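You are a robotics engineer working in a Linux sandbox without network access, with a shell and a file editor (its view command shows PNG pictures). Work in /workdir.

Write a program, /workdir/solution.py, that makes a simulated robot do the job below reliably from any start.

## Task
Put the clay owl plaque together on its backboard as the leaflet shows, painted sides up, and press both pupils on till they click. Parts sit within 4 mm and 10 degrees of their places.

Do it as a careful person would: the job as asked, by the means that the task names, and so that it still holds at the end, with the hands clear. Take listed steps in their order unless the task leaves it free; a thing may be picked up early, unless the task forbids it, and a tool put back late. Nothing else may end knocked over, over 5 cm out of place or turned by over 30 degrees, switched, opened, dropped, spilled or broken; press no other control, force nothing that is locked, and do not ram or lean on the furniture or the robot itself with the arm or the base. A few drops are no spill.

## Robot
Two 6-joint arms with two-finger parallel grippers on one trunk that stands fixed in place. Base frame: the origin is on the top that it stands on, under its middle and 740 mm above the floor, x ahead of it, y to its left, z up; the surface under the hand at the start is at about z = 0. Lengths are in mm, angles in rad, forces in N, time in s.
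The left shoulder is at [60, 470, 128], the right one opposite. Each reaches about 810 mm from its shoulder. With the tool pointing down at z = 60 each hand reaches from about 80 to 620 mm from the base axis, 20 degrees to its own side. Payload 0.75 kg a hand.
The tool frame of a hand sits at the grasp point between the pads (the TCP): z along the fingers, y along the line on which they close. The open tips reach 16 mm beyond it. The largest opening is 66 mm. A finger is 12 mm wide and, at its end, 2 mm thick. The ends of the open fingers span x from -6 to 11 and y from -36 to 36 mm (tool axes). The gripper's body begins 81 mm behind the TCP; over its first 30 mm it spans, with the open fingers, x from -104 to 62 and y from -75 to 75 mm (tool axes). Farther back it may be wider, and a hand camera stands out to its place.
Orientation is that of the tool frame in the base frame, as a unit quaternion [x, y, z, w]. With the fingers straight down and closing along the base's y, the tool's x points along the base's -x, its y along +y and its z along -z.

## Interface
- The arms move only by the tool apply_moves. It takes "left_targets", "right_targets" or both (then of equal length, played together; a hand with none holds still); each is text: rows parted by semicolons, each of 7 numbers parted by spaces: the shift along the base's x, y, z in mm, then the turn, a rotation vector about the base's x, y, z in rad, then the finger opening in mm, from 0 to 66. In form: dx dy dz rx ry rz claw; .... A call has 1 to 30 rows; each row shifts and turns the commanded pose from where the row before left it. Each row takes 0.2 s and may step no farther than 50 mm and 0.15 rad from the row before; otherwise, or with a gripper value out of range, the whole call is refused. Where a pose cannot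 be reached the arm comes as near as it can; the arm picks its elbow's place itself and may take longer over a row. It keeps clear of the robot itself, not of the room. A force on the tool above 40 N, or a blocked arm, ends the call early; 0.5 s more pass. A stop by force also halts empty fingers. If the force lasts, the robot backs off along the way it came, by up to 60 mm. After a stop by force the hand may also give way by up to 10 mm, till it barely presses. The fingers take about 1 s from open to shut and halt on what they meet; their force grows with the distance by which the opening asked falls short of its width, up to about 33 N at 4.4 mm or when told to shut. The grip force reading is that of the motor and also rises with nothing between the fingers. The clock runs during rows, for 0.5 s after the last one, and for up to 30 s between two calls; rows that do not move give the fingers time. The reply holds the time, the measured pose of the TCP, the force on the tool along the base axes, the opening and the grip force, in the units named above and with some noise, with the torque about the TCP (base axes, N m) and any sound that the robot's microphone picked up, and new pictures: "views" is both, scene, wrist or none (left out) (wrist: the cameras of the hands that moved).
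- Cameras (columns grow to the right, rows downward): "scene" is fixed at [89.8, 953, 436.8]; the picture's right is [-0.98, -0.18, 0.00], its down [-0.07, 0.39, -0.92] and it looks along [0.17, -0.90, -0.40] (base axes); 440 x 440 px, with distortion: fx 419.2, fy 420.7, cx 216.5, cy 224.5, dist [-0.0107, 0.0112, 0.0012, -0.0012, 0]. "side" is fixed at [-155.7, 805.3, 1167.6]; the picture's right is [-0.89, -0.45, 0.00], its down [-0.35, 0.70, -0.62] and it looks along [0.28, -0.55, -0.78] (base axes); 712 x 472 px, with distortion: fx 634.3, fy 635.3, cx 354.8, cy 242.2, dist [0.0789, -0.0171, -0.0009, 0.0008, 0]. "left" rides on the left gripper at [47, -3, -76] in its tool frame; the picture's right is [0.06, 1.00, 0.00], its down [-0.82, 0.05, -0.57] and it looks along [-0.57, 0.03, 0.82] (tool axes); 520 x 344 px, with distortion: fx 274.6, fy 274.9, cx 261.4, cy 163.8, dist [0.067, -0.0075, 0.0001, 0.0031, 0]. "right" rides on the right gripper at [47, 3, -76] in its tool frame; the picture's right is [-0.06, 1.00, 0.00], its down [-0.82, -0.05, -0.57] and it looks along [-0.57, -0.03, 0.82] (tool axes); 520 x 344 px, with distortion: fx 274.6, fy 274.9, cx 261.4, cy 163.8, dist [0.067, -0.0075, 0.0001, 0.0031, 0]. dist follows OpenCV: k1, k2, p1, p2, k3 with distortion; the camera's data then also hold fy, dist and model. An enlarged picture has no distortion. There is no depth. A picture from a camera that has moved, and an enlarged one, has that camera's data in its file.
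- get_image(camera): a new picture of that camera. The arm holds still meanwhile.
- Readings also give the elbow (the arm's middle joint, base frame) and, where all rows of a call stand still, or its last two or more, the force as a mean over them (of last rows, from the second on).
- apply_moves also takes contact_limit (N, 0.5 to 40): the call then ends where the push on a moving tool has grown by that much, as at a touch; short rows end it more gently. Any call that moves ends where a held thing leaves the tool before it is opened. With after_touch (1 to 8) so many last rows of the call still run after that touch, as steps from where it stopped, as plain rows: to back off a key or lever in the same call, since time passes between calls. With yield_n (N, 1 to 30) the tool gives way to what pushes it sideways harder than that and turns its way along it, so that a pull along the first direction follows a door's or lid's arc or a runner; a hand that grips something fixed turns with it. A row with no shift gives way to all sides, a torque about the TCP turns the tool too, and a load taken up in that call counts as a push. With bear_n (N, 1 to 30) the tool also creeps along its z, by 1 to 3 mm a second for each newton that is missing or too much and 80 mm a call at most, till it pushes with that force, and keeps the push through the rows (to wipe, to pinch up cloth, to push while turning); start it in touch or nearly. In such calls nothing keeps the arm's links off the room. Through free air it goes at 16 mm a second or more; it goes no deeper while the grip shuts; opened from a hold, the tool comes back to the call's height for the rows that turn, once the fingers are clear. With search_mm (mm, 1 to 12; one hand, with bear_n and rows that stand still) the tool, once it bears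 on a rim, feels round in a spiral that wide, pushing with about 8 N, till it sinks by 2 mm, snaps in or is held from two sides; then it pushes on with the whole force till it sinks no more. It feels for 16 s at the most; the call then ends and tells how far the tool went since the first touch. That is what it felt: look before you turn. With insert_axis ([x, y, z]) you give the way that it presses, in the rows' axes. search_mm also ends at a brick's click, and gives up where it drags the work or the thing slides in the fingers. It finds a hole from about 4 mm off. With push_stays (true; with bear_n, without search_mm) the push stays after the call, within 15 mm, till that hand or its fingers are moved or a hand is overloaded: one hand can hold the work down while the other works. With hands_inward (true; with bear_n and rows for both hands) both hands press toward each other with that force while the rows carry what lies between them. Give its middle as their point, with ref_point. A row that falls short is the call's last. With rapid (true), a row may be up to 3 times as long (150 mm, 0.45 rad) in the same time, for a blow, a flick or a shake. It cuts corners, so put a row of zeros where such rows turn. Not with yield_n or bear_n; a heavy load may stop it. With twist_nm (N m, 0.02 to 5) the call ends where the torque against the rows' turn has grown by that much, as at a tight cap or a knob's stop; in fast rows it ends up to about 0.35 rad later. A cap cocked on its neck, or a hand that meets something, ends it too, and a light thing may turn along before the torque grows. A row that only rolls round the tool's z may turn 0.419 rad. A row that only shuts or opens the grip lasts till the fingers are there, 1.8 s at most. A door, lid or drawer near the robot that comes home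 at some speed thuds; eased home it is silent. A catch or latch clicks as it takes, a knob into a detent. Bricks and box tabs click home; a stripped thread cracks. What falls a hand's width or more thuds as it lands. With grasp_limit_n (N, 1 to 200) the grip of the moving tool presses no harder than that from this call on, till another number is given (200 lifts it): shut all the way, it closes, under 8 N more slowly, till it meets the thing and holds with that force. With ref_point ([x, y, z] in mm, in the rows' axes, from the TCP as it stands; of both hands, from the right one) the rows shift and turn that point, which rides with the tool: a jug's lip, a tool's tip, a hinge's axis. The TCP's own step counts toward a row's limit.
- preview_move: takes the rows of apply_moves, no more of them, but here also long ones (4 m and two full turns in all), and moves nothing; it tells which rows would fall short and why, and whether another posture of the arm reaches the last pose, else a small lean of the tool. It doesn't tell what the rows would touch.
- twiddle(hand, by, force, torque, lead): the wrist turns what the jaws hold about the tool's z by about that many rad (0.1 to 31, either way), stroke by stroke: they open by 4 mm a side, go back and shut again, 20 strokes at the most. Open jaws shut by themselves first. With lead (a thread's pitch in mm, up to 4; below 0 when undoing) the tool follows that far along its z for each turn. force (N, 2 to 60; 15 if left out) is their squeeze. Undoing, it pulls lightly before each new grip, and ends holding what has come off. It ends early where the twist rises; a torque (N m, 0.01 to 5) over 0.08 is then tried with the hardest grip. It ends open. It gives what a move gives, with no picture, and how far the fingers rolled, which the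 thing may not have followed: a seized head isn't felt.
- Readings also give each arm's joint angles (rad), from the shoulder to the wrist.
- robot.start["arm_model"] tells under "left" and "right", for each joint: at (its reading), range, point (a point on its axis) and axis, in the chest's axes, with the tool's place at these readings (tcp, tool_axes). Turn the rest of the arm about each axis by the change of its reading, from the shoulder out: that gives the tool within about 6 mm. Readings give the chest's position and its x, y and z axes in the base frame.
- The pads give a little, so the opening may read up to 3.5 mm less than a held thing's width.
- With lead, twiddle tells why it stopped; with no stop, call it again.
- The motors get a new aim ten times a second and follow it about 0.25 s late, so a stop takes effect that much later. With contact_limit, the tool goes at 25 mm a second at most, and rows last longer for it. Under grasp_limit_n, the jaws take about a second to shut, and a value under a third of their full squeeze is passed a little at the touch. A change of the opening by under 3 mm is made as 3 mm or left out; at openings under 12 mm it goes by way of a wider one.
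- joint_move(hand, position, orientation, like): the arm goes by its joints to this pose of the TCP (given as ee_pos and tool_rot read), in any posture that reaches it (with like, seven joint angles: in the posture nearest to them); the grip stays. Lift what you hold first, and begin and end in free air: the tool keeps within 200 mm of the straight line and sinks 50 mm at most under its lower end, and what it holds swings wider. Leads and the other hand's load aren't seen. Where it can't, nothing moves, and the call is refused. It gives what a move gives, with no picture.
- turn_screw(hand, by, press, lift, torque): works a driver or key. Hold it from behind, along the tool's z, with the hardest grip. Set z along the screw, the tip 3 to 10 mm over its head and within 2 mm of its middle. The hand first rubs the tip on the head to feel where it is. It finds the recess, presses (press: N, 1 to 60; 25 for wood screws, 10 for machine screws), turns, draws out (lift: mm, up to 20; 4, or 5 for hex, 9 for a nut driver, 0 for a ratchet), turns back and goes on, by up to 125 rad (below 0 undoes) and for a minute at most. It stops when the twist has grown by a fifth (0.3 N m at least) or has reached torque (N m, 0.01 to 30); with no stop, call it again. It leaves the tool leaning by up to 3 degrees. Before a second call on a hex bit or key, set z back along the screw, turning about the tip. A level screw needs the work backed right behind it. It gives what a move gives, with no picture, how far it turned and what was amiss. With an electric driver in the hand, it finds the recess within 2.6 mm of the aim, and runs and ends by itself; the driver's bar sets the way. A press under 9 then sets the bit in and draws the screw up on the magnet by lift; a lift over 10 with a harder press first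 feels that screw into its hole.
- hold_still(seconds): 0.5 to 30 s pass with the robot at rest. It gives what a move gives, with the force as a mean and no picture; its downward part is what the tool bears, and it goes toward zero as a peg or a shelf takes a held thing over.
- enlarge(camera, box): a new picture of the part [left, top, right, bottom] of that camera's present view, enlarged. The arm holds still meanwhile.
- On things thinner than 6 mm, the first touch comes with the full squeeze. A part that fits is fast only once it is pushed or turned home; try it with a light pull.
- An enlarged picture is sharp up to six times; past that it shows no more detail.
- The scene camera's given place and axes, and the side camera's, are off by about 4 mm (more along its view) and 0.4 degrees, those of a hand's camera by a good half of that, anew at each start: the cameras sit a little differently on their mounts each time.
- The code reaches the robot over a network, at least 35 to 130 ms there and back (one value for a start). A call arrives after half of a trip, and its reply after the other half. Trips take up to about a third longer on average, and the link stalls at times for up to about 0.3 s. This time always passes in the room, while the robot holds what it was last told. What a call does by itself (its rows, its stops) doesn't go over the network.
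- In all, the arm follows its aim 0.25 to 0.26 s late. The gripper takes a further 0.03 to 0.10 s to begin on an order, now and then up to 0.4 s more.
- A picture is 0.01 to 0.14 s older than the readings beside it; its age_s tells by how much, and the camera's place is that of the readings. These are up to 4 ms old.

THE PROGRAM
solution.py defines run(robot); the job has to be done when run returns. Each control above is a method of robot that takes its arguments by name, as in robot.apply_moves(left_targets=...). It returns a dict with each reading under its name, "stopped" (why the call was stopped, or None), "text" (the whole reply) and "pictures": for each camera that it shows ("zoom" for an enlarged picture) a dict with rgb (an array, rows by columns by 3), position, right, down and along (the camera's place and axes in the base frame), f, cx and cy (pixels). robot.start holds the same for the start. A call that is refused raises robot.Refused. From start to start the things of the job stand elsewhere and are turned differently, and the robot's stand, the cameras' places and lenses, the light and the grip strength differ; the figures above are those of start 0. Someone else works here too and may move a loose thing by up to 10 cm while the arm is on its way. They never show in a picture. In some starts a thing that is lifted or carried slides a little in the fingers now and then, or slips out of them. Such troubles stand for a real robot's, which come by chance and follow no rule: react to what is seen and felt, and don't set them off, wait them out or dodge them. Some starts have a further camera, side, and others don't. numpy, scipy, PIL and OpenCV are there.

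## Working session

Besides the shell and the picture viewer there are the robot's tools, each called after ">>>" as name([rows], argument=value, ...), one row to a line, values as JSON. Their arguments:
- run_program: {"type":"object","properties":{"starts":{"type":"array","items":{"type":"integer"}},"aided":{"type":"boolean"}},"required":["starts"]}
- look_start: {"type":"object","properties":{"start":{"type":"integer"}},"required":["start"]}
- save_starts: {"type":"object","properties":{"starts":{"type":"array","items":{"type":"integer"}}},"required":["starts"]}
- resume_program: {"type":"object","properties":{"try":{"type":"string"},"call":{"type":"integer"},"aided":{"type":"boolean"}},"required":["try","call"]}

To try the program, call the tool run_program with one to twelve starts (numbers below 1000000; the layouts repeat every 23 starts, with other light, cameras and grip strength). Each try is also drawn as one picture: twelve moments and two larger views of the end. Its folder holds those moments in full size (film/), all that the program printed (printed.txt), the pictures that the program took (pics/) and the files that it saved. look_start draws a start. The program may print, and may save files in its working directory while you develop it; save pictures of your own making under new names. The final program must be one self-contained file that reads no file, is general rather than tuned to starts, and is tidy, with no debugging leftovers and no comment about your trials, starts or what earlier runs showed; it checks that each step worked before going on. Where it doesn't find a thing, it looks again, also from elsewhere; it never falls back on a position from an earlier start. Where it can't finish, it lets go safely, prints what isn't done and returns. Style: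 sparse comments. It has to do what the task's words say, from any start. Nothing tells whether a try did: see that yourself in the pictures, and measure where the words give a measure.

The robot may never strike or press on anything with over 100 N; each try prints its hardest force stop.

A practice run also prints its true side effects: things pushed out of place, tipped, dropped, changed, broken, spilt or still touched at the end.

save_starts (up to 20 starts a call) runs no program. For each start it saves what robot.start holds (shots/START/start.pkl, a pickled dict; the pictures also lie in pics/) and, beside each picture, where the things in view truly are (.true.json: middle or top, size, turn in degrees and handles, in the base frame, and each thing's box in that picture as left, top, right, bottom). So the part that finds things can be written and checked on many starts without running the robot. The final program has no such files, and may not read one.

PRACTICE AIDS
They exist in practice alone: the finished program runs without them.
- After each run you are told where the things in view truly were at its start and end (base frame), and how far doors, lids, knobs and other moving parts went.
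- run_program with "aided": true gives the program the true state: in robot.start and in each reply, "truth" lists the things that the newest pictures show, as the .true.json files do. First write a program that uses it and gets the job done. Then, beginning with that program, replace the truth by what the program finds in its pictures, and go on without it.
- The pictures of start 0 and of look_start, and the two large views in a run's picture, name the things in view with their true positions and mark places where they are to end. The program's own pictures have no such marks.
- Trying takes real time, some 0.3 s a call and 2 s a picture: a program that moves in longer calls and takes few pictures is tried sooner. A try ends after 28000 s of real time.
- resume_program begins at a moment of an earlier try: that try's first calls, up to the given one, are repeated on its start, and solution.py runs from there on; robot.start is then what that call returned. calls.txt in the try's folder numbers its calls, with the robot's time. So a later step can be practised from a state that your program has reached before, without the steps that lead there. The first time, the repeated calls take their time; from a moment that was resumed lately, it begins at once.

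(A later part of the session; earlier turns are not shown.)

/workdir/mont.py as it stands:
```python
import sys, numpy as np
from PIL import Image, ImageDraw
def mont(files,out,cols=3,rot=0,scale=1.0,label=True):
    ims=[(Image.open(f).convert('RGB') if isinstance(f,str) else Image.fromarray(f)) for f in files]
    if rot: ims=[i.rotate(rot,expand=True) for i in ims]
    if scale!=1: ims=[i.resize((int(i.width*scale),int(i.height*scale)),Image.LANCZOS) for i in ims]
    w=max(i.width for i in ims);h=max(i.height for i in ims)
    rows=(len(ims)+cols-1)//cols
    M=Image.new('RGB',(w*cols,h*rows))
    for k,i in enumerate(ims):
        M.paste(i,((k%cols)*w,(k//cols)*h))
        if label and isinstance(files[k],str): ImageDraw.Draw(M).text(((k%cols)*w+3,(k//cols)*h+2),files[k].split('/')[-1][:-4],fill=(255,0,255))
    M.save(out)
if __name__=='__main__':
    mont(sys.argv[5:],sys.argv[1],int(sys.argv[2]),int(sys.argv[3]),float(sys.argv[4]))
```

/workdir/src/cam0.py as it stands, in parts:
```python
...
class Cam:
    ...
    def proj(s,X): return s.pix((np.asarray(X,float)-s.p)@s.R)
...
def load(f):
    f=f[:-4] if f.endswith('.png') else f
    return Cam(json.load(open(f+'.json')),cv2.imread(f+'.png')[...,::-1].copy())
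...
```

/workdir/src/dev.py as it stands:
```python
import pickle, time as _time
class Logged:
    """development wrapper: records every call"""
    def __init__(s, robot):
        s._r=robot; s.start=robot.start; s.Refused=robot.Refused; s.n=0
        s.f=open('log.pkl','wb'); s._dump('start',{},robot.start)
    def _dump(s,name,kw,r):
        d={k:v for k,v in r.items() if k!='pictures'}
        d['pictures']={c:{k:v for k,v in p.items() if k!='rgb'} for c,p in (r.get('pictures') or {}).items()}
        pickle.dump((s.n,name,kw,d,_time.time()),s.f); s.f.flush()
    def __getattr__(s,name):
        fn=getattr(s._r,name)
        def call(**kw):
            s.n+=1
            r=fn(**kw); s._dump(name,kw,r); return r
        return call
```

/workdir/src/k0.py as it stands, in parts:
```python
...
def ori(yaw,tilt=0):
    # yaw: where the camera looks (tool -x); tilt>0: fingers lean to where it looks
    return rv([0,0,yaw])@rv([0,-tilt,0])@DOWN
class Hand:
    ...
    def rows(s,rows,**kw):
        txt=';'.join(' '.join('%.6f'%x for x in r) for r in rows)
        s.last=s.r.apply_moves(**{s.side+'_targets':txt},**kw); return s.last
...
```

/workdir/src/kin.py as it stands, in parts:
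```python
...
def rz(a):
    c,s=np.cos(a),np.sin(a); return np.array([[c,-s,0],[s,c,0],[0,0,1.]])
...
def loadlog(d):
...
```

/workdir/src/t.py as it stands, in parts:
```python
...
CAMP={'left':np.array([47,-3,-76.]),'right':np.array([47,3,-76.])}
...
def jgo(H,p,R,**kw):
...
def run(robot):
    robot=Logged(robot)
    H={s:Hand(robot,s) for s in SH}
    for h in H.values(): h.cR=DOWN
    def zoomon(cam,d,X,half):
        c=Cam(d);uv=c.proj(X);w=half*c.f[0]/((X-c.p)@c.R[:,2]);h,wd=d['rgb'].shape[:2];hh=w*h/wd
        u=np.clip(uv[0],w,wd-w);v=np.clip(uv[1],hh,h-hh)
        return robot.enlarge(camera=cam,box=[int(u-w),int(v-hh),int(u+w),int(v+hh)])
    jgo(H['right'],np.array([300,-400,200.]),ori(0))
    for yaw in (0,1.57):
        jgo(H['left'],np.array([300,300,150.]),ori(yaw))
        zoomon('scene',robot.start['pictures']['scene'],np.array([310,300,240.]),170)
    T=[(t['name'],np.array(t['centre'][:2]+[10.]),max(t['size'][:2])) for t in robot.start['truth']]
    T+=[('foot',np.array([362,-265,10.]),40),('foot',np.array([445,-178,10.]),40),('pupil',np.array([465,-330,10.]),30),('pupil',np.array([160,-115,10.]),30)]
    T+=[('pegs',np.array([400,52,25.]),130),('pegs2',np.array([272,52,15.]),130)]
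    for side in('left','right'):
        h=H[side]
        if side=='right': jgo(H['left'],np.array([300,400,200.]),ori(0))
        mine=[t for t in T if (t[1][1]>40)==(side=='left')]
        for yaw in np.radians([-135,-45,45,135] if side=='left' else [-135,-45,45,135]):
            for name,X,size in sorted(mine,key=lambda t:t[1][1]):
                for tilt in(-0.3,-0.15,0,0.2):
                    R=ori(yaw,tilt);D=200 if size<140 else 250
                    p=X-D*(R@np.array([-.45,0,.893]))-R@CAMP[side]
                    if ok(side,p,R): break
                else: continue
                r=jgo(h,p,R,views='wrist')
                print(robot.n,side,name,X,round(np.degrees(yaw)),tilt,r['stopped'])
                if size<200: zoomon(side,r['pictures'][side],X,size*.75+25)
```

>>> run_program(starts=[0], aided=true)

```text
start 0: the program ran to its end; ended at 239 s after 149 calls; force stops 0; side effects: none; picture: runs/006_start0/film.png
truly, at the start (base frame, mm): plaque backboard middle [372.0, 52.0, 26.0], turned -90.0 degrees; long breast piece middle [262.0, 199.0, 5.0], turned -94.0 degrees; medium breast piece middle [458.0, 232.0, 5.0], turned -99.0 degrees; short breast piece middle [455.0, -121.0, 5.0], turned 162.0 degrees; long left wing middle [220.0, 446.0, 5.0], turned -95.0 degrees; medium left wing middle [224.0, 303.0, 5.0], turned -42.0 degrees; short left wing middle [55.0, 83.0, 5.0], turned -17.0 degrees; long right wing middle [283.0, -122.0, 5.0], turned -80.0 degrees; medium right wing middle [269.0, -306.0, 5.0], turned -125.0 degrees; short right wing middle [176.0, -344.0, 5.0], turned 36.0 degrees; owl head middle [486.0, 348.0, 5.0], turned -7.0 degrees; owl face middle [519.0, -248.0, 10.0], turned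 86.0 degrees; owl beak middle [134.0, -59.0, 7.0], turned -81.0 degrees; eye ring middle [233.0, -229.0, 5.0], turned 101.0 degrees; eye ring middle [136.0, 18.0, 5.0], turned -76.0 degrees; clay branch middle [362.0, 364.0, 10.0], turned -89.0 degrees
truly, at the end (base frame, mm): plaque backboard middle [372.0, 52.0, 26.0], turned -90.0 degrees; long breast piece middle [262.0, 199.0, 5.0], turned -94.0 degrees; medium breast piece middle [458.0, 232.0, 5.0], turned -99.0 degrees; short breast piece middle [455.0, -121.0, 5.0], turned 162.0 degrees; long left wing middle [220.0, 446.0, 5.0], turned -95.0 degrees; medium left wing middle [224.0, 303.0, 5.0], turned -42.0 degrees; short left wing middle [55.0, 83.0, 5.0], turned -17.0 degrees; long right wing middle [283.0, -122.0, 5.0], turned -80.0 degrees; medium right wing middle [269.0, -306.0, 5.0], turned -125.0 degrees; short right wing middle [176.0, -344.0, 5.0], turned 36.0 degrees; owl head middle [486.0, 348.0, 5.0], turned -7.0 degrees; owl face middle [519.0, -248.0, 10.0], turned 86.0 degrees; owl beak middle [134.0, -59.0, 7.0], turned -81.0 degrees; eye ring middle [233.0, -229.0, 5.0], turned 101.0 degrees; eye ring middle [136.0, 18.0, 5.0], turned -76.0 degrees; clay branch middle [362.0, 364.0, 10.0], turned -89.0 degrees
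 303.  10.] 45 -0.3 None
50 left owl head [486. 348.  10.] 45 -0.3 None
52 left clay branch [362. 364.  10.] 45 -0.3 None
55 left plaque backboard [372.  52.  10.] 135 -0.3 None
56 left pegs2 [272.  52.  15.] 135 -0.3 None
58 left long breast piece [262. 199.  10.] 135 -0.3 None
61 left medium breast piece [458. 232.  10.] 135 -0.3 None
63 left owl head [486. 348.  10.] 135 -0.3 None
65 left clay branch [362. 364.  10.] 135 -0.3 None
67 left long left wing [220. 446.  10.] 135 0.2 None
70 right pupil [ 465. -330.   10.] -135 -0.3 None
72 right foot [ 362. -265.   10.] -135 -0.3 None
74 right owl face [ 519. -248.   10.] -135 -0.3 None
77 right eye ring [ 233. -229.   10.] -135 -0.3 None
80 right foot [ 445. -178.   10.] -135 -0.3 None
83 right long right wing [ 283. -122.   10.] -135 -0.3 None
85 right pupil [ 160. -115.   10.] -135 -0.3 None
87 right owl beak [134. -59.  10.] -135 0.2 None
89 right eye ring [136.  18.  10.] -135 0 None
92 right pupil [ 465. -330.   10.] -45 -0.3 None
94 right medium right wing [ 269. -306.   10.] -45 -0.3 None
96 right foot [ 362. -265.   10.] -45 -0.3 None
98 right owl face [ 519. -248.   10.] -45 0 None
100 right eye ring [ 233. -229.   10.] -45 -0.3 None
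102 right foot [ 445. -178.   10.] -45 -0.3 None
104 right long right wing [ 283. -122.   10.] -45 -0.3 None
106 right short breast piece [ 455. -121.   10.] -45 -0.3 None
108 right pupil [ 160. -115.   10.] -45 -0.3 None
110 right pupil [ 465. -330.   10.] 45 -0.3 None
112 right medium right wing [ 269. -306.   10.] 45 -0.3 None
114 right foot [ 362. -265.   10.] 45 -0.3 None
116 right owl face [ 519. -248.   10.] 45 0 None
118 right eye ring [ 233. -229.   10.] 45 -0.3 None
120 right foot [ 445. -178.   10.] 45 -0.3 None
122 right long right wing [ 283. -122.   10.] 45 -0.3 None
124 right short breast piece [ 455. -121.   10.] 45 -0.15 None
126 right pupil [ 160. -115.   10.] 45 -0.3 None
128 right pupil [ 465. -330.   10.] 135 -0.3 None
130 right medium right wing [ 269. -306.   10.] 135 -0.3 None
132 right foot [ 362. -265.   10.] 135 -0.3 None
134 right owl face [ 519. -248.   10.] 135 -0.3 None
136 right eye ring [ 233. -229.   10.] 135 -0.3 None
138 right foot [ 445. -178.   10.] 135 -0.3 None
140 right long right wing [ 283. -122.   10.] 135 -0.3 None
142 right short breast piece [ 455. -121.   10.] 135 -0.3 None
144 right pupil [ 160. -115.   10.] 135 -0.3 None
146 right owl beak [134. -59.  10.] 135 -0.15 None
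148 right eye ring [136.  18.  10.] 135 0.2 None
```

```bash
cd /workdir; d=$(ls -d runs/* | tail -1); echo $d; cat $d/printed.txt; ls $d $d/pics | grep -v json | tr '\n' ' '
```

```text
runs/006_start0
7 left plaque backboard [372.  52.  10.] -135 -0.3 None
8 left pegs [400.  52.  25.] -135 -0.3 None
10 left pegs2 [272.  52.  15.] -135 -0.3 None
12 left long breast piece [262. 199.  10.] -135 -0.3 None
14 left medium breast piece [458. 232.  10.] -135 -0.3 None
16 left medium left wing [224. 303.  10.] -135 -0.3 None
18 left owl head [486. 348.  10.] -135 -0.3 None
20 left clay branch [362. 364.  10.] -135 -0.3 None
22 left long left wing [220. 446.  10.] -135 0.2 None
24 left plaque backboard [372.  52.  10.] -45 -0.15 None
25 left pegs [400.  52.  25.] -45 -0.15 None
27 left pegs2 [272.  52.  15.] -45 -0.3 None
29 left long breast piece [262. 199.  10.] -45 -0.3 None
31 left medium breast piece [458. 232.  10.] -45 -0.3 None
33 left medium left wing [224. 303.  10.] -45 -0.3 None
35 left owl head [486. 348.  10.] -45 -0.3 None
37 left clay branch [362. 364.  10.] -45 -0.3 None
39 left plaque backboard [372.  52.  10.] 45 -0.3 None
40 left pegs [400.  52.  25.] 45 -0.3 None
42 left pegs2 [272.  52.  15.] 45 -0.3 None
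44 left long breast piece [262. 199.  10.] 45 -0.3 None
46 left medium breast piece [458. 232.  10.] 45 -0.3 None
48 left medium left wing [224. 303.  10.] 45 -0.3 None
50 left owl head [486. 348.  10.] 45 -0.3 None
52 left clay branch [362. 364.  10.] 45 -0.3 None
55 left plaque backboard [372.  52.  10.] 135 -0.3 None
56 left pegs2 [272.  52.  15.] 135 -0.3 None
58 left long breast piece [262. 199.  10.] 135 -0.3 None
61 left medium breast piece [458. 232.  10.] 135 -0.3 None
63 left owl head [486. 348.  10.] 135 -0.3 None
65 left clay branch [362. 364.  10.] 135 -0.3 None
67 left long left wing [220. 446.  10.] 135 0.2 None
70 right pupil [ 465. -330.   10.] -135 -0.3 None
72 right foot [ 362. -265.   10.] -135 -0.3 None
74 right owl face [ 519. -248.   10.] -135 -0.3 None
77 right eye ring [ 233. -229.   10.] -135 -0.3 None
80 right foot [ 445. -178.   10.] -135 -0.3 None
83 right long right wing [ 283. -122.   10.] -135 -0.3 None
85 right pupil [ 160. -115.   10.] -135 -0.3 None
87 right owl beak [134. -59.  10.] -135 0.2 None
89 right eye ring [136.  18.  10.] -135 0 None
92 right pupil [ 465. -330.   10.] -45 -0.3 None
94 right medium right wing [ 269. -306.   10.] -45 -0.3 None
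96 right foot [ 362. -265.   10.] -45 -0.3 None
98 right owl face [ 519. -248.   10.] -45 0 None
100 right eye ring [ 233. -229.   10.] -45 -0.3 None
102 right foot [ 445. -178.   10.] -45 -0.3 None
104 right long right wing [ 283. -122.   10.] -45 -0.3 None
106 right short breast piece [ 455. -121.   10.] -45 -0.3 None
108 right pupil [ 160. -115.   10.] -45 -0.3 None
110 right pupil [ 465. -330.   10.] 45 -0.3 None
112 right medium right wing [ 269. -306.   10.] 45 -0.3 None
114 right foot [ 362. -265.   10.] 45 -0.3 None
116 right owl face [ 519. -248.   10.] 45 0 None
118 right eye ring [ 233. -229.   10.] 45 -0.3 None
120 right foot [ 445. -178.   10.] 45 -0.3 None
122 right long right wing [ 283. -122.   10.] 45 -0.3 None
124 right short breast piece [ 455. -121.   10.] 45 -0.15 None
126 right pupil [ 160. -115.   10.] 45 -0.3 None
128 right pupil [ 465. -330.   10.] 135 -0.3 None
130 right medium right wing [ 269. -306.   10.] 135 -0.3 None
132 right foot [ 362. -265.   10.] 135 -0.3 None
134 right owl face [ 519. -248.   10.] 135 -0.3 None
136 right eye ring [ 233. -229.   10.] 135 -0.3 None
138 right foot [ 445. -178.   10.] 135 -0.3 None
140 right long right wing [ 283. -122.   10.] 135 -0.3 None
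142 right short breast piece [ 455. -121.   10.] 135 -0.3 None
144 right pupil [ 160. -115.   10.] 135 -0.3 None
146 right owl beak [134. -59.  10.] 135 -0.15 None
148 right eye ring [136.  18.  10.] 135 0.2 None
runs/006_start0: calls.txt film film.png log.pkl pics printed.txt solution.py  runs/006_start0/pics: 000_left.png 000_right.png 000_scene.png 000_side.png 003_zoom.png 006_zoom.png 009_left.png 010_left.png 011_zoom.png 012_left.png 013_zoom.png 014_left.png 016_zoom.png 017_left.png 018_zoom.png 019_left.png 020_zoom.png 021_left.png 023_zoom.png 024_left.png 025_zoom.png 026_left.png 027_zoom.png 028_left.png 030_left.png 031_zoom.png 032_left.png 033_zoom.png 034_left.png 035_zoom.png 036_left.png 038_zoom.png 039_left.png 040_zoom.png 041_left.png 043_zoom.png 044_left.png 045_zoom.png 046_left.png 048_left.png 049_zoom.png 050_left.png 051_zoom.png 052_left.png 053_zoom.png 054_left.png 056_zoom.png 057_left.png 058_zoom.png 059_left.png 061_zoom.png 062_left.png 063_zoom.png 066_left.png 067_left.png 068_zoom.png 069_left.png 071_zoom.png 074_left.png 076_zoom.png 077_left.png 078_zoom.png 079_left.png 080_zoom.png 081_left.png 082_zoom.png 085_right.png 086_zoom.png 087_right.png 089_zoom.png 090_right.png 091_zoom.png 094_right.png 095_zoom.png 098_right.png 099_zoom.png 102_right.png 103_zoom.png 104_right.png 106_zoom.png 107_right.png 108_zoom.png 109_right.png 110_zoom.png 113_right.png 114_zoom.png 115_right.png 116_zoom.png 117_right.png 118_zoom.png 119_right.png 120_zoom.png 121_right.png 123_zoom.png 124_right.png 125_zoom.png 126_right.png 127_zoom.png 128_right.png 129_zoom.png 130_right.png 131_zoom.png 133_right.png 134_zoom.png 135_right.png 136_zoom.png 137_right.png 138_zoom.png 139_right.png 141_zoom.png 142_right.png 143_zoom.png 144_right.png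 145_zoom.png 146_right.png 147_zoom.png 148_right.png 149_zoom.png 150_right.png 152_zoom.png 153_right.png 154_zoom.png 155_right.png 156_zoom.png 157_right.png 158_zoom.png 159_right.png 160_zoom.png 161_right.png 163_zoom.png 164_right.png 165_zoom.png 166_right.png 167_zoom.png 168_right.png 169_zoom.png 170_right.png 171_zoom.png 172_right.png 173_zoom.png 174_right.png 175_zoom.png 
```

```bash
cd /workdir; p=runs/006_start0/pics; python3 mont.py tmp/a.png 3 0 1 $p/{003,006,011,016,018,020,023,025,027,091,089,086}_zoom.png; head -12 runs/006_start0/calls.txt
```

```text
1 2.4 s apply_moves
2 5.0 s apply_moves
3 5.1 s enlarge
4 9.0 s apply_moves
5 9.1 s enlarge
6 15.7 s apply_moves
7 17.5 s apply_moves
8 18.5 s apply_moves
9 18.6 s enlarge
10 20.4 s apply_moves
11 20.6 s enlarge
12 22.6 s apply_moves
```

View /workdir/tmp/a.png

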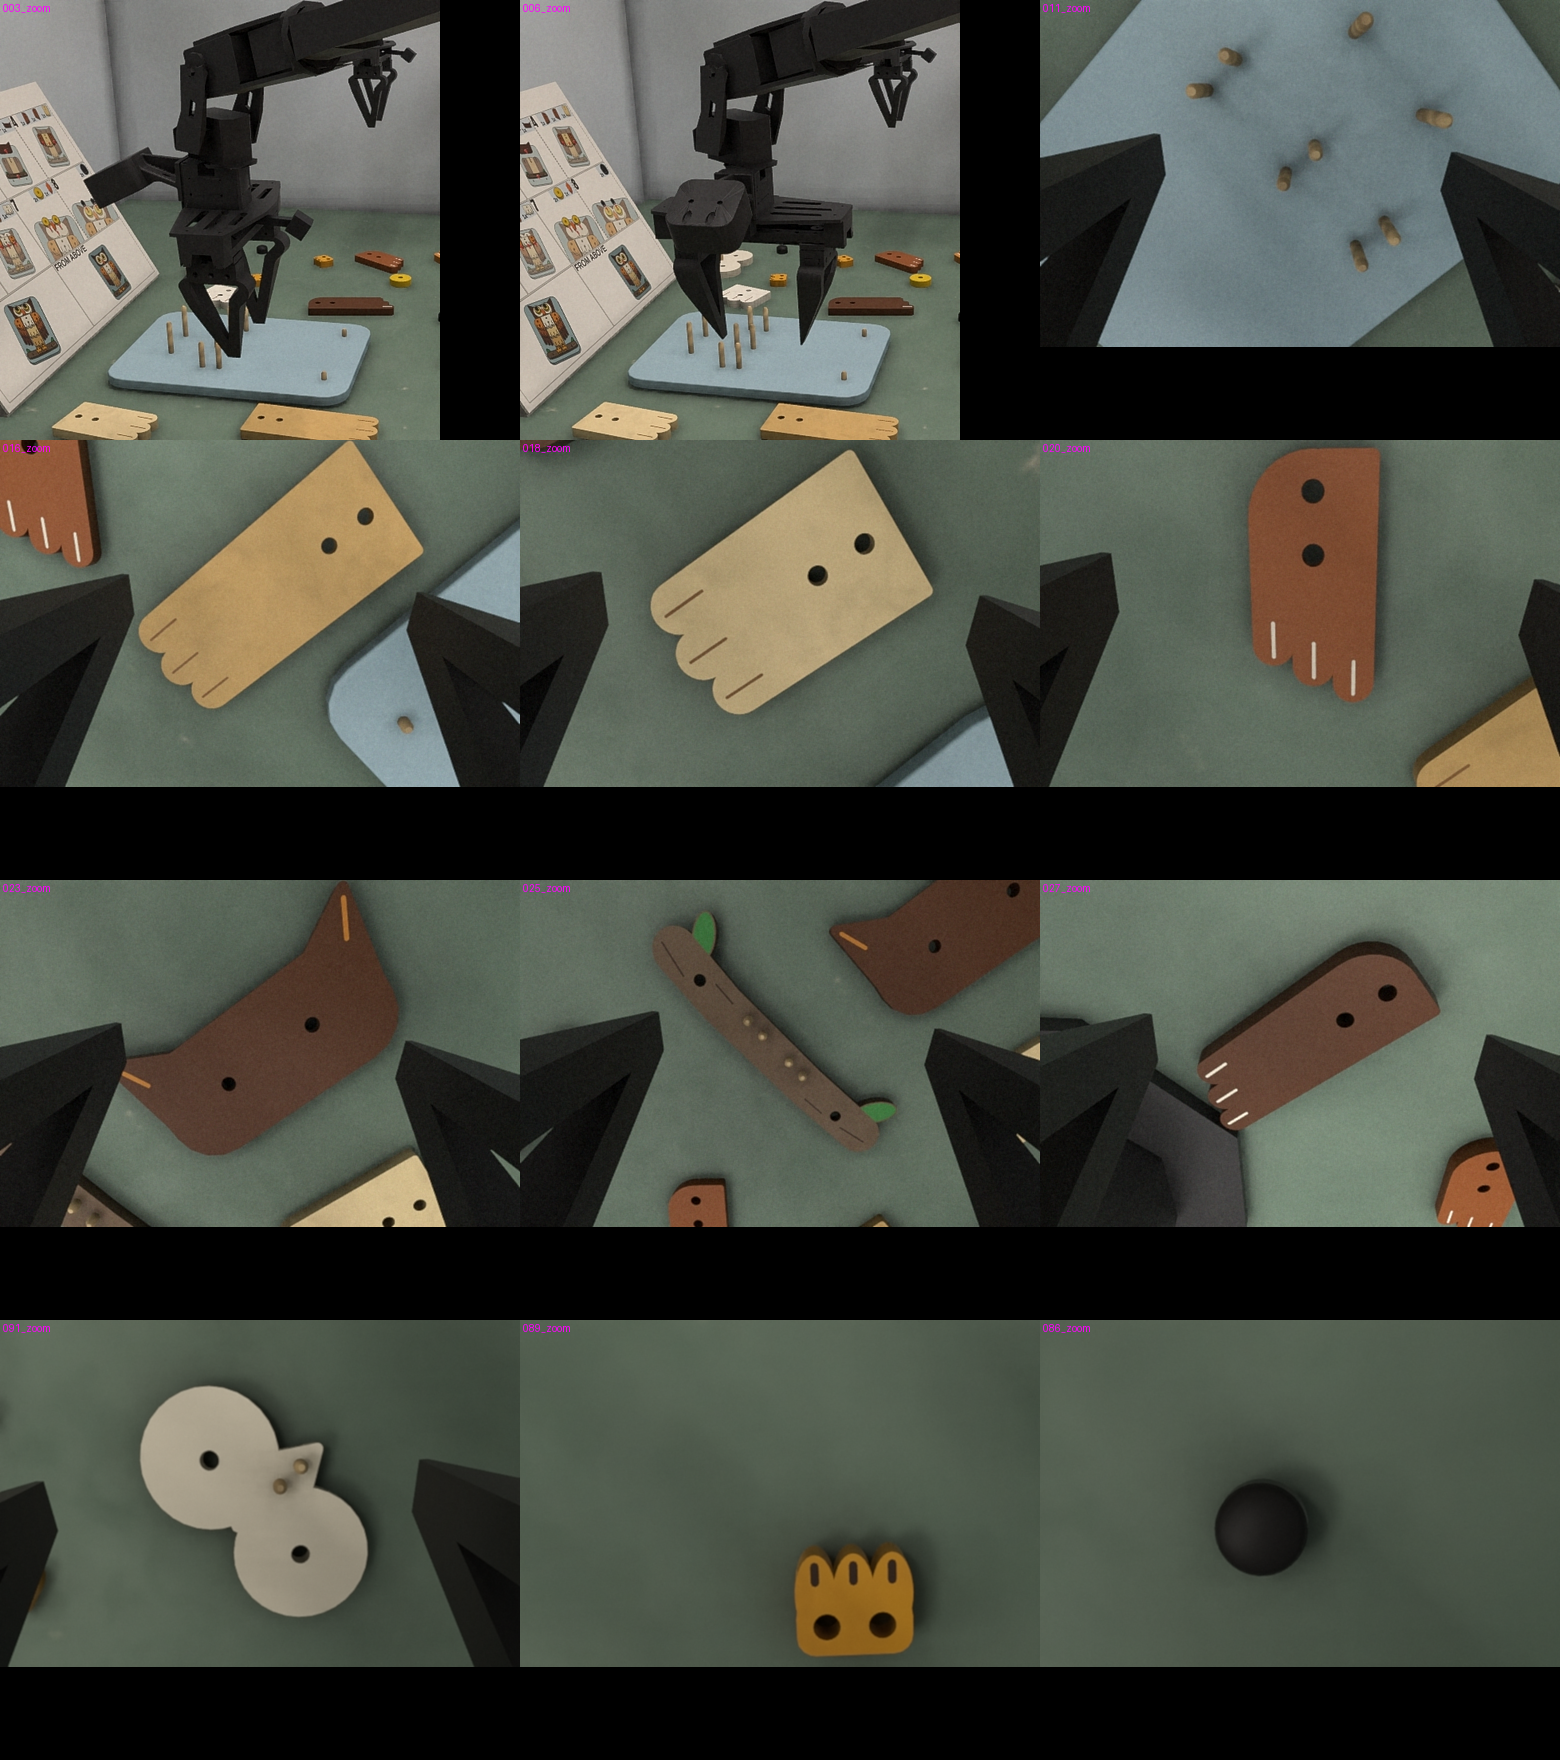

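```bash
cd /workdir; cat > ds.py <<'EOF'
import sys,glob,re; sys.path.insert(0,'src')
from kin import *
from cam0 import *
from mont import mont
np.set_printoptions(suppress=True,linewidth=200,precision=2)
def views(d):
    """(call no, name, kw, reply, {camera: Cam}) matched by order"""
    L=loadlog(d); fs=sorted(glob.glob(d+'/pics/*.png'),key=lambda f:(int(f.split('/')[-1].split('_')[0]),f)); groups={}
    for f in fs:
        b=f.split('/')[-1][:-4]; n,c=b.split('_',1); groups.setdefault(int(n),{})[c]=f
    gs=[groups[k] for k in sorted(groups)]; out=[];i=0
    for n,name,kw,r,t in L:
        if r['pictures']:
            if i>=len(gs): break
            assert set(gs[i])==set(r['pictures']),(n,gs[i],list(r['pictures']))
            out.append((n,name,kw,r,gs[i])); i+=1
    return out
EOF
python3 - <<'EOF'
from ds import *
d='runs/006_start0'
V=views(d); truth=V[0][3]['truth']
lab={}
for l in open(d+'/printed.txt'):
    m=re.match(r'(\d+) (\w+) (.*) \[(.*)\] (-?\d+)',l)
    if m: lab[int(m[1])+1]=(m[3],np.array(m[4].split(),float),int(m[5]))
ims={}
for n,name,kw,r,g in V:
    if n in lab and 'zoom' in g:
        nm,X,yaw=lab[n]; c=load(g['zoom'])
        t=[t for t in truth if t['name']==nm and np.hypot(*(X[:2]-t['centre'][:2]))<3]
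        a=np.radians(t[0]['yaw']) if t else (-np.pi/2 if 'pegs' in nm else 0)
        half=max(t[0]['size'][:2])/2+22 if t else (100 if 'pegs' in nm else 40)
        u,v=np.meshgrid(np.linspace(-half,half,390),np.linspace(half,-half,390))
        P=np.stack([u,v,0*u],-1)@rz(a).T+[X[0],X[1],10]
        uv=c.proj(P).astype('f4'); im=cv2.remap(c.rgb,uv[...,0],uv[...,1],cv2.INTER_CUBIC)
        im=np.clip(im*1.3,0,255).astype('u1'); o=im.copy()
        for k in range(-120,121,10):
            x=int(round((k+half)/(2*half)*389)); col=(255,0,0) if k==0 else (255,255,255)
            cv2.line(o,(x,0),(x,390),col);cv2.line(o,(0,x),(390,x),col)
        im=(im*.75+o*.25).astype('u1'); cv2.putText(im,f'{nm} {n}',(3,12),0,.45,(255,255,0))
        ims.setdefault(nm,[]).append(im)
mont(sum([v[:2] for k,v in ims.items()],[])[:16],'tmp/a.png',4)
mont(sum([v[:2] for k,v in ims.items()],[])[16:],'tmp/b.png',4)
EOF
```

```text
(no output)
```

View /workdir/tmp/a.png

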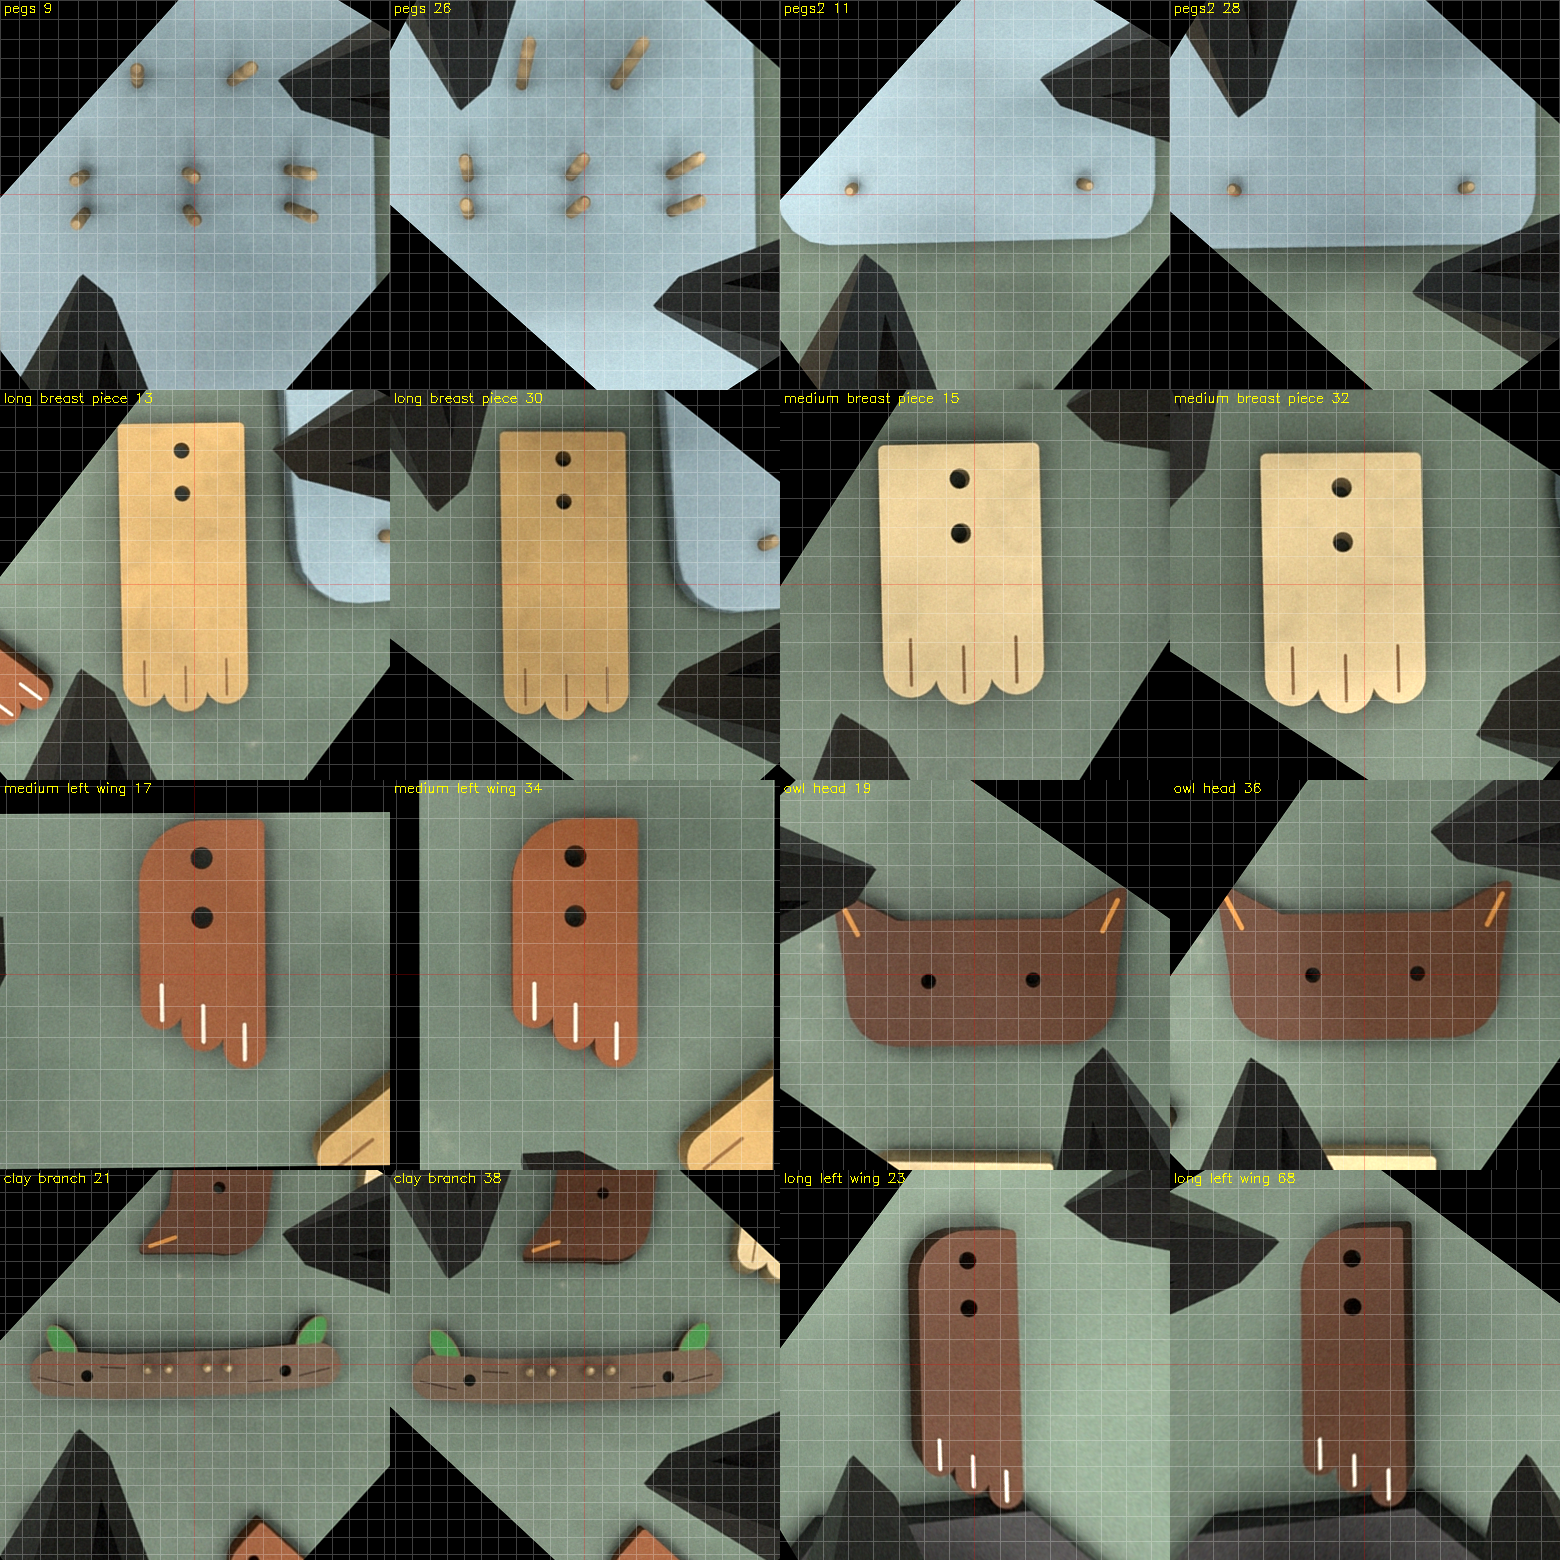

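View /workdir/tmp/b.png

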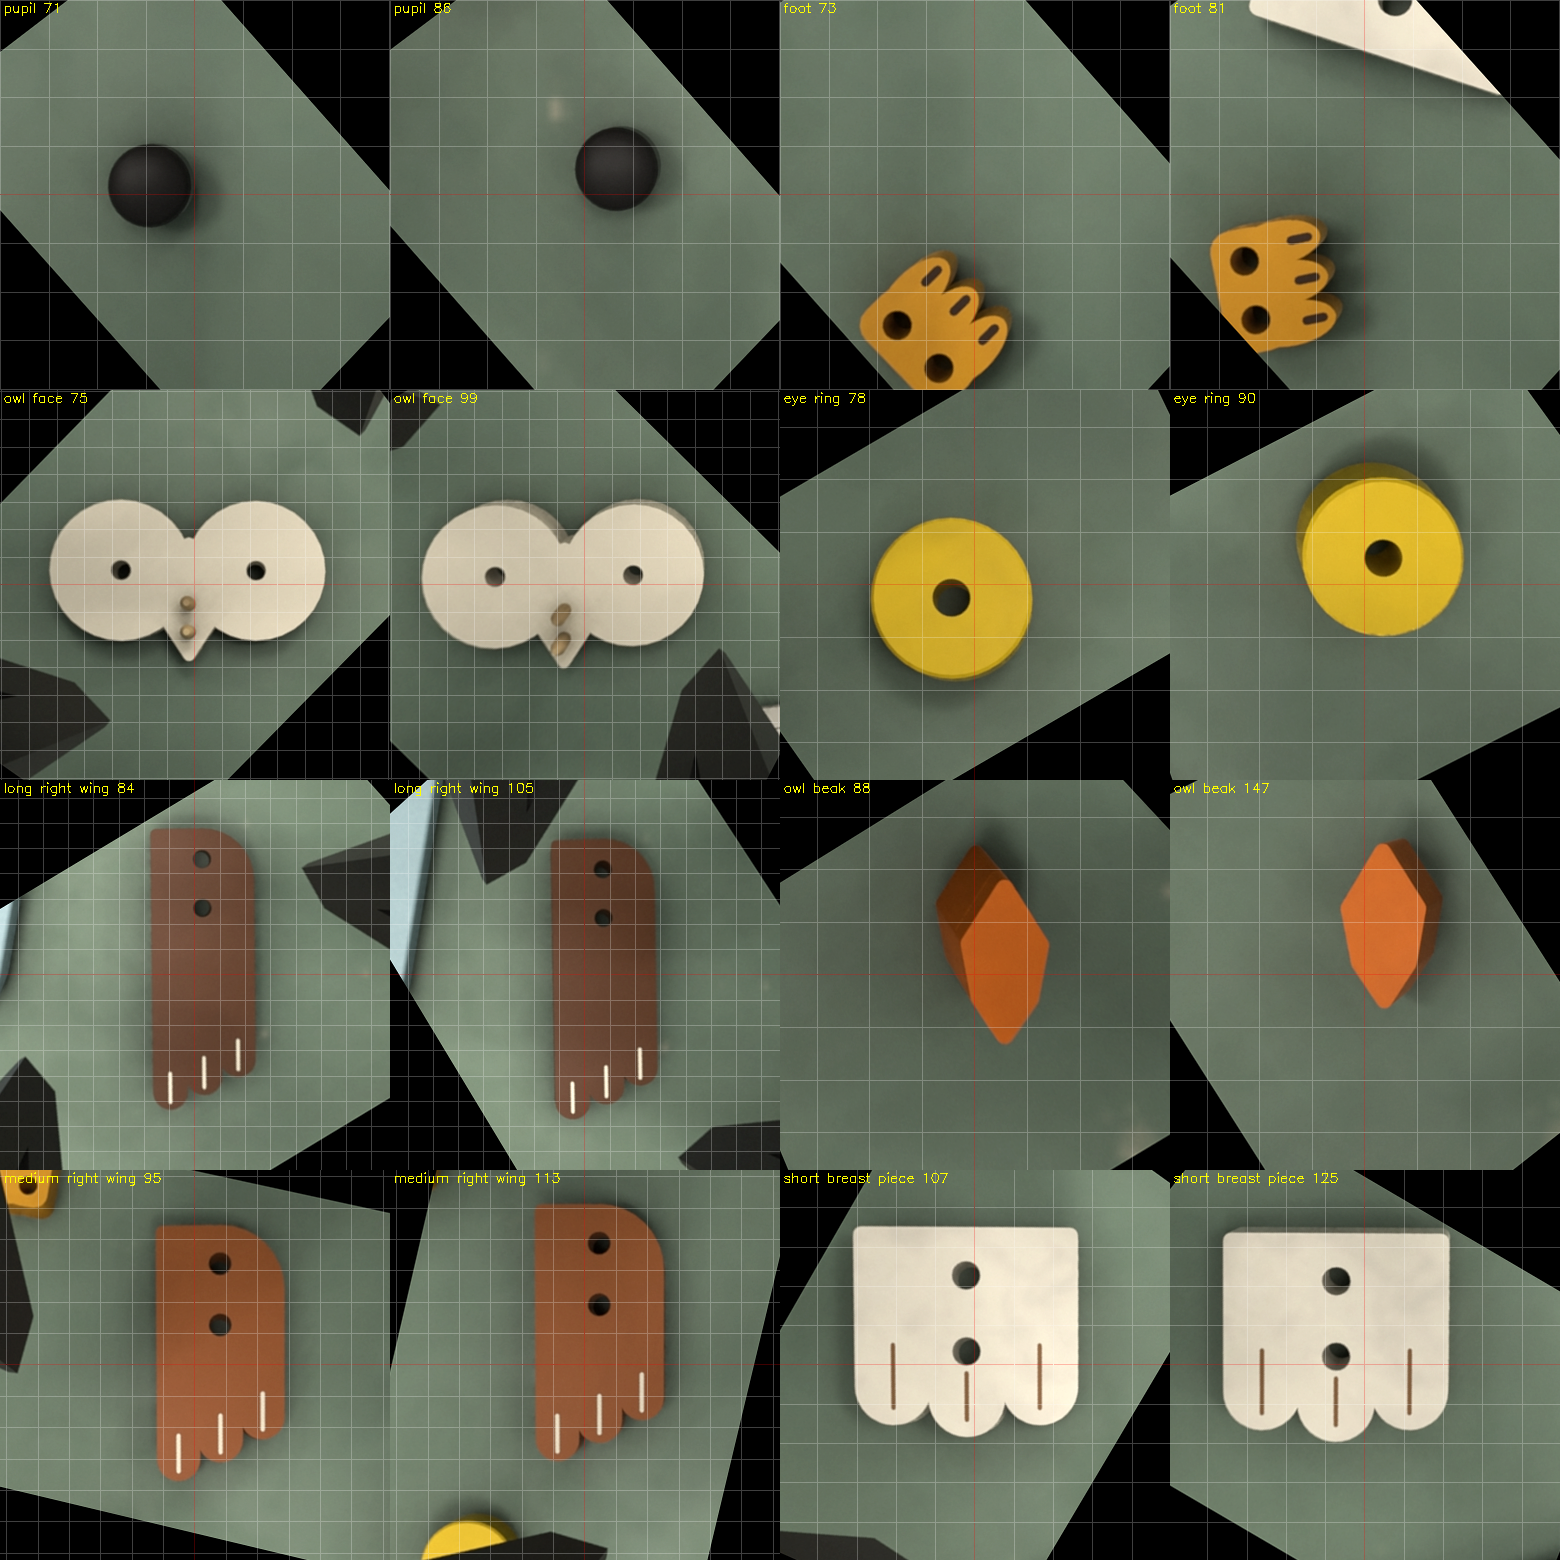

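```bash
cd /workdir; python3 - <<'EOF'
s=open('src/t.py').read()
head=s[:s.index("    jgo(H['right'],np.array([300,-400,200.]),ori(0))")]
open('src/th.py','w').write(head)
open('src/t.py','w').write(head+'''
    jgo(H['right'],np.array([300,-400,200.]),ori(0))
    for side,p,yaw in(('left',[300,90,95.],-.6),('right',[290,-20,90.],.6)):
        h=H[side]
        if side=='right': jgo(H['left'],np.array([300,400,200.]),ori(0))
        jgo(h,np.array(p),ori(yaw))
        for g in(66,50,35,20,0):
            h.g=g;r=h.rows([[0]*6+[g]]*5,views='wrist');print(side,g,r[side+'_grip_width'],r[side+'_grasp_force'])
            robot.enlarge(camera=side,box=[140,60,380,220])
        h.g=66;h.rows([[0]*6+[66]])
    h=H['right']
    for X,D in(([160,-115,7.],130),([134,-59,7.],130)):
      for yaw,tilt in((1.4,.3),(2.0,.5)):
        R=ori(yaw,tilt);X=np.array(X)
        p=X-(D+30)*(R@np.array([-.45,0,.893]))-R@CAMP['right']
        if p[2]<45: p[2]=45
        jgo(h,h.cp*[1,1,0]+[0,0,110],h.cR);jgo(h,p*[1,1,0]+[0,0,110],R)
        r=jgo(h,p,R,views='wrist');zoomon('right',r['pictures']['right'],X,45)
    jgo(h,h.cp*[1,1,0]+[0,0,130],h.cR)
    for X in([400,0,30.],[445,30,30.],[275,0,15.]):
        X=np.array(X);R=ori(.9,.35);p=X-170*(R@np.array([-.45,0,.893]))-R@CAMP['right'];p[2]=max(p[2],75)
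        r=jgo(h,p,R,views='wrist');zoomon('right',r['pictures']['right'],X,55)
''')
EOF
cat src/dev.py src/k0.py src/kin.py src/cam0.py src/t.py > solution.py
```

```text
(no output)
```

>>> run_program(starts=[0])

```text
start 0: the program ran to its end; ended at 63 s after 49 calls; force stops 0; side effects: none; picture: runs/007_start0/film.png
truly, at the start (base frame, mm): plaque backboard middle [372.0, 52.0, 26.0], turned -90.0 degrees; long breast piece middle [262.0, 199.0, 5.0], turned -94.0 degrees; medium breast piece middle [458.0, 232.0, 5.0], turned -99.0 degrees; short breast piece middle [455.0, -121.0, 5.0], turned 162.0 degrees; long left wing middle [220.0, 446.0, 5.0], turned -95.0 degrees; medium left wing middle [224.0, 303.0, 5.0], turned -42.0 degrees; short left wing middle [55.0, 83.0, 5.0], turned -17.0 degrees; long right wing middle [283.0, -122.0, 5.0], turned -80.0 degrees; medium right wing middle [269.0, -306.0, 5.0], turned -125.0 degrees; short right wing middle [176.0, -344.0, 5.0], turned 36.0 degrees; owl head middle [486.0, 348.0, 5.0], turned -7.0 degrees; owl face middle [519.0, -248.0, 10.0], turned 86.0 degrees; owl beak middle [134.0, -59.0, 7.0], turned -81.0 degrees; eye ring middle [233.0, -229.0, 5.0], turned 101.0 degrees; eye ring middle [136.0, 18.0, 5.0], turned -76.0 degrees; clay branch middle [362.0, 364.0, 10.0], turned -89.0 degrees
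truly, at the end (base frame, mm): plaque backboard middle [372.0, 52.0, 26.0], turned -90.0 degrees; long breast piece middle [262.0, 199.0, 5.0], turned -94.0 degrees; medium breast piece middle [458.0, 232.0, 5.0], turned -99.0 degrees; short breast piece middle [455.0, -121.0, 5.0], turned 162.0 degrees; long left wing middle [220.0, 446.0, 5.0], turned -95.0 degrees; medium left wing middle [224.0, 303.0, 5.0], turned -42.0 degrees; short left wing middle [55.0, 83.0, 5.0], turned -17.0 degrees; long right wing middle [283.0, -122.0, 5.0], turned -80.0 degrees; medium right wing middle [269.0, -306.0, 5.0], turned -125.0 degrees; short right wing middle [176.0, -344.0, 5.0], turned 36.0 degrees; owl head middle [486.0, 348.0, 5.0], turned -7.0 degrees; owl face middle [519.0, -248.0, 10.0], turned 86.0 degrees; owl beak middle [134.0, -59.0, 7.0], turned -81.0 degrees; eye ring middle [233.0, -229.0, 5.0], turned 101.0 degrees; eye ring middle [136.0, 18.0, 5.0], turned -76.0 degrees; clay branch middle [362.0, 364.0, 10.0], turned -89.0 degrees
left 66 66.0 0.0
left 50 50.1 0.1
left 35 35.1 0.0
left 20 20.1 0.0
left 0 0.0 25.9
right 66 66.0 0.0
right 50 50.1 0.1
right 35 35.1 0.0
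right 20 20.1 0.0
right 0 0.0 26.1
```

```bash
cd /workdir; d=$(ls -d runs/* | tail -1); echo $d; cat $d/printed.txt; ls $d/pics | grep -v json | tr '\n' ' '; python3 - <<'EOF'
from ds import *
d=sorted(glob.glob('runs/*'))[-1]
V=views(d); fs=[list(g.values())[0] for n,_,_,_,g in V[1:]]
ims=[np.clip(255*(cv2.imread(f)[...,::-1]/255.)**0.6,0,255).astype('u1') for f in fs]
mont([ims[i] for i in (0,4,8,1,5,9)],'tmp/a.png',3)
mont([ims[i] for i in (21,23,25,27,29,31,33,32,22)],'tmp/b.png',3)
EOF
```

```text
runs/007_start0
left 66 66.0 0.0
left 50 50.1 0.1
left 35 35.1 0.0
left 20 20.1 0.0
left 0 0.0 25.9
right 66 66.0 0.0
right 50 50.1 0.1
right 35 35.1 0.0
right 20 20.1 0.0
right 0 0.0 26.1
000_left.png 000_right.png 000_scene.png 000_side.png 003_left.png 005_zoom.png 006_left.png 007_zoom.png 008_left.png 009_zoom.png 010_left.png 012_zoom.png 013_left.png 014_zoom.png 019_right.png 021_zoom.png 022_right.png 023_zoom.png 024_right.png 025_zoom.png 026_right.png 028_zoom.png 029_right.png 030_zoom.png 035_right.png 036_zoom.png 040_right.png 041_zoom.png 045_right.png 046_zoom.png 050_right.png 051_zoom.png 053_right.png 055_zoom.png 056_right.png 057_zoom.png 058_right.png 059_zoom.png 
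```

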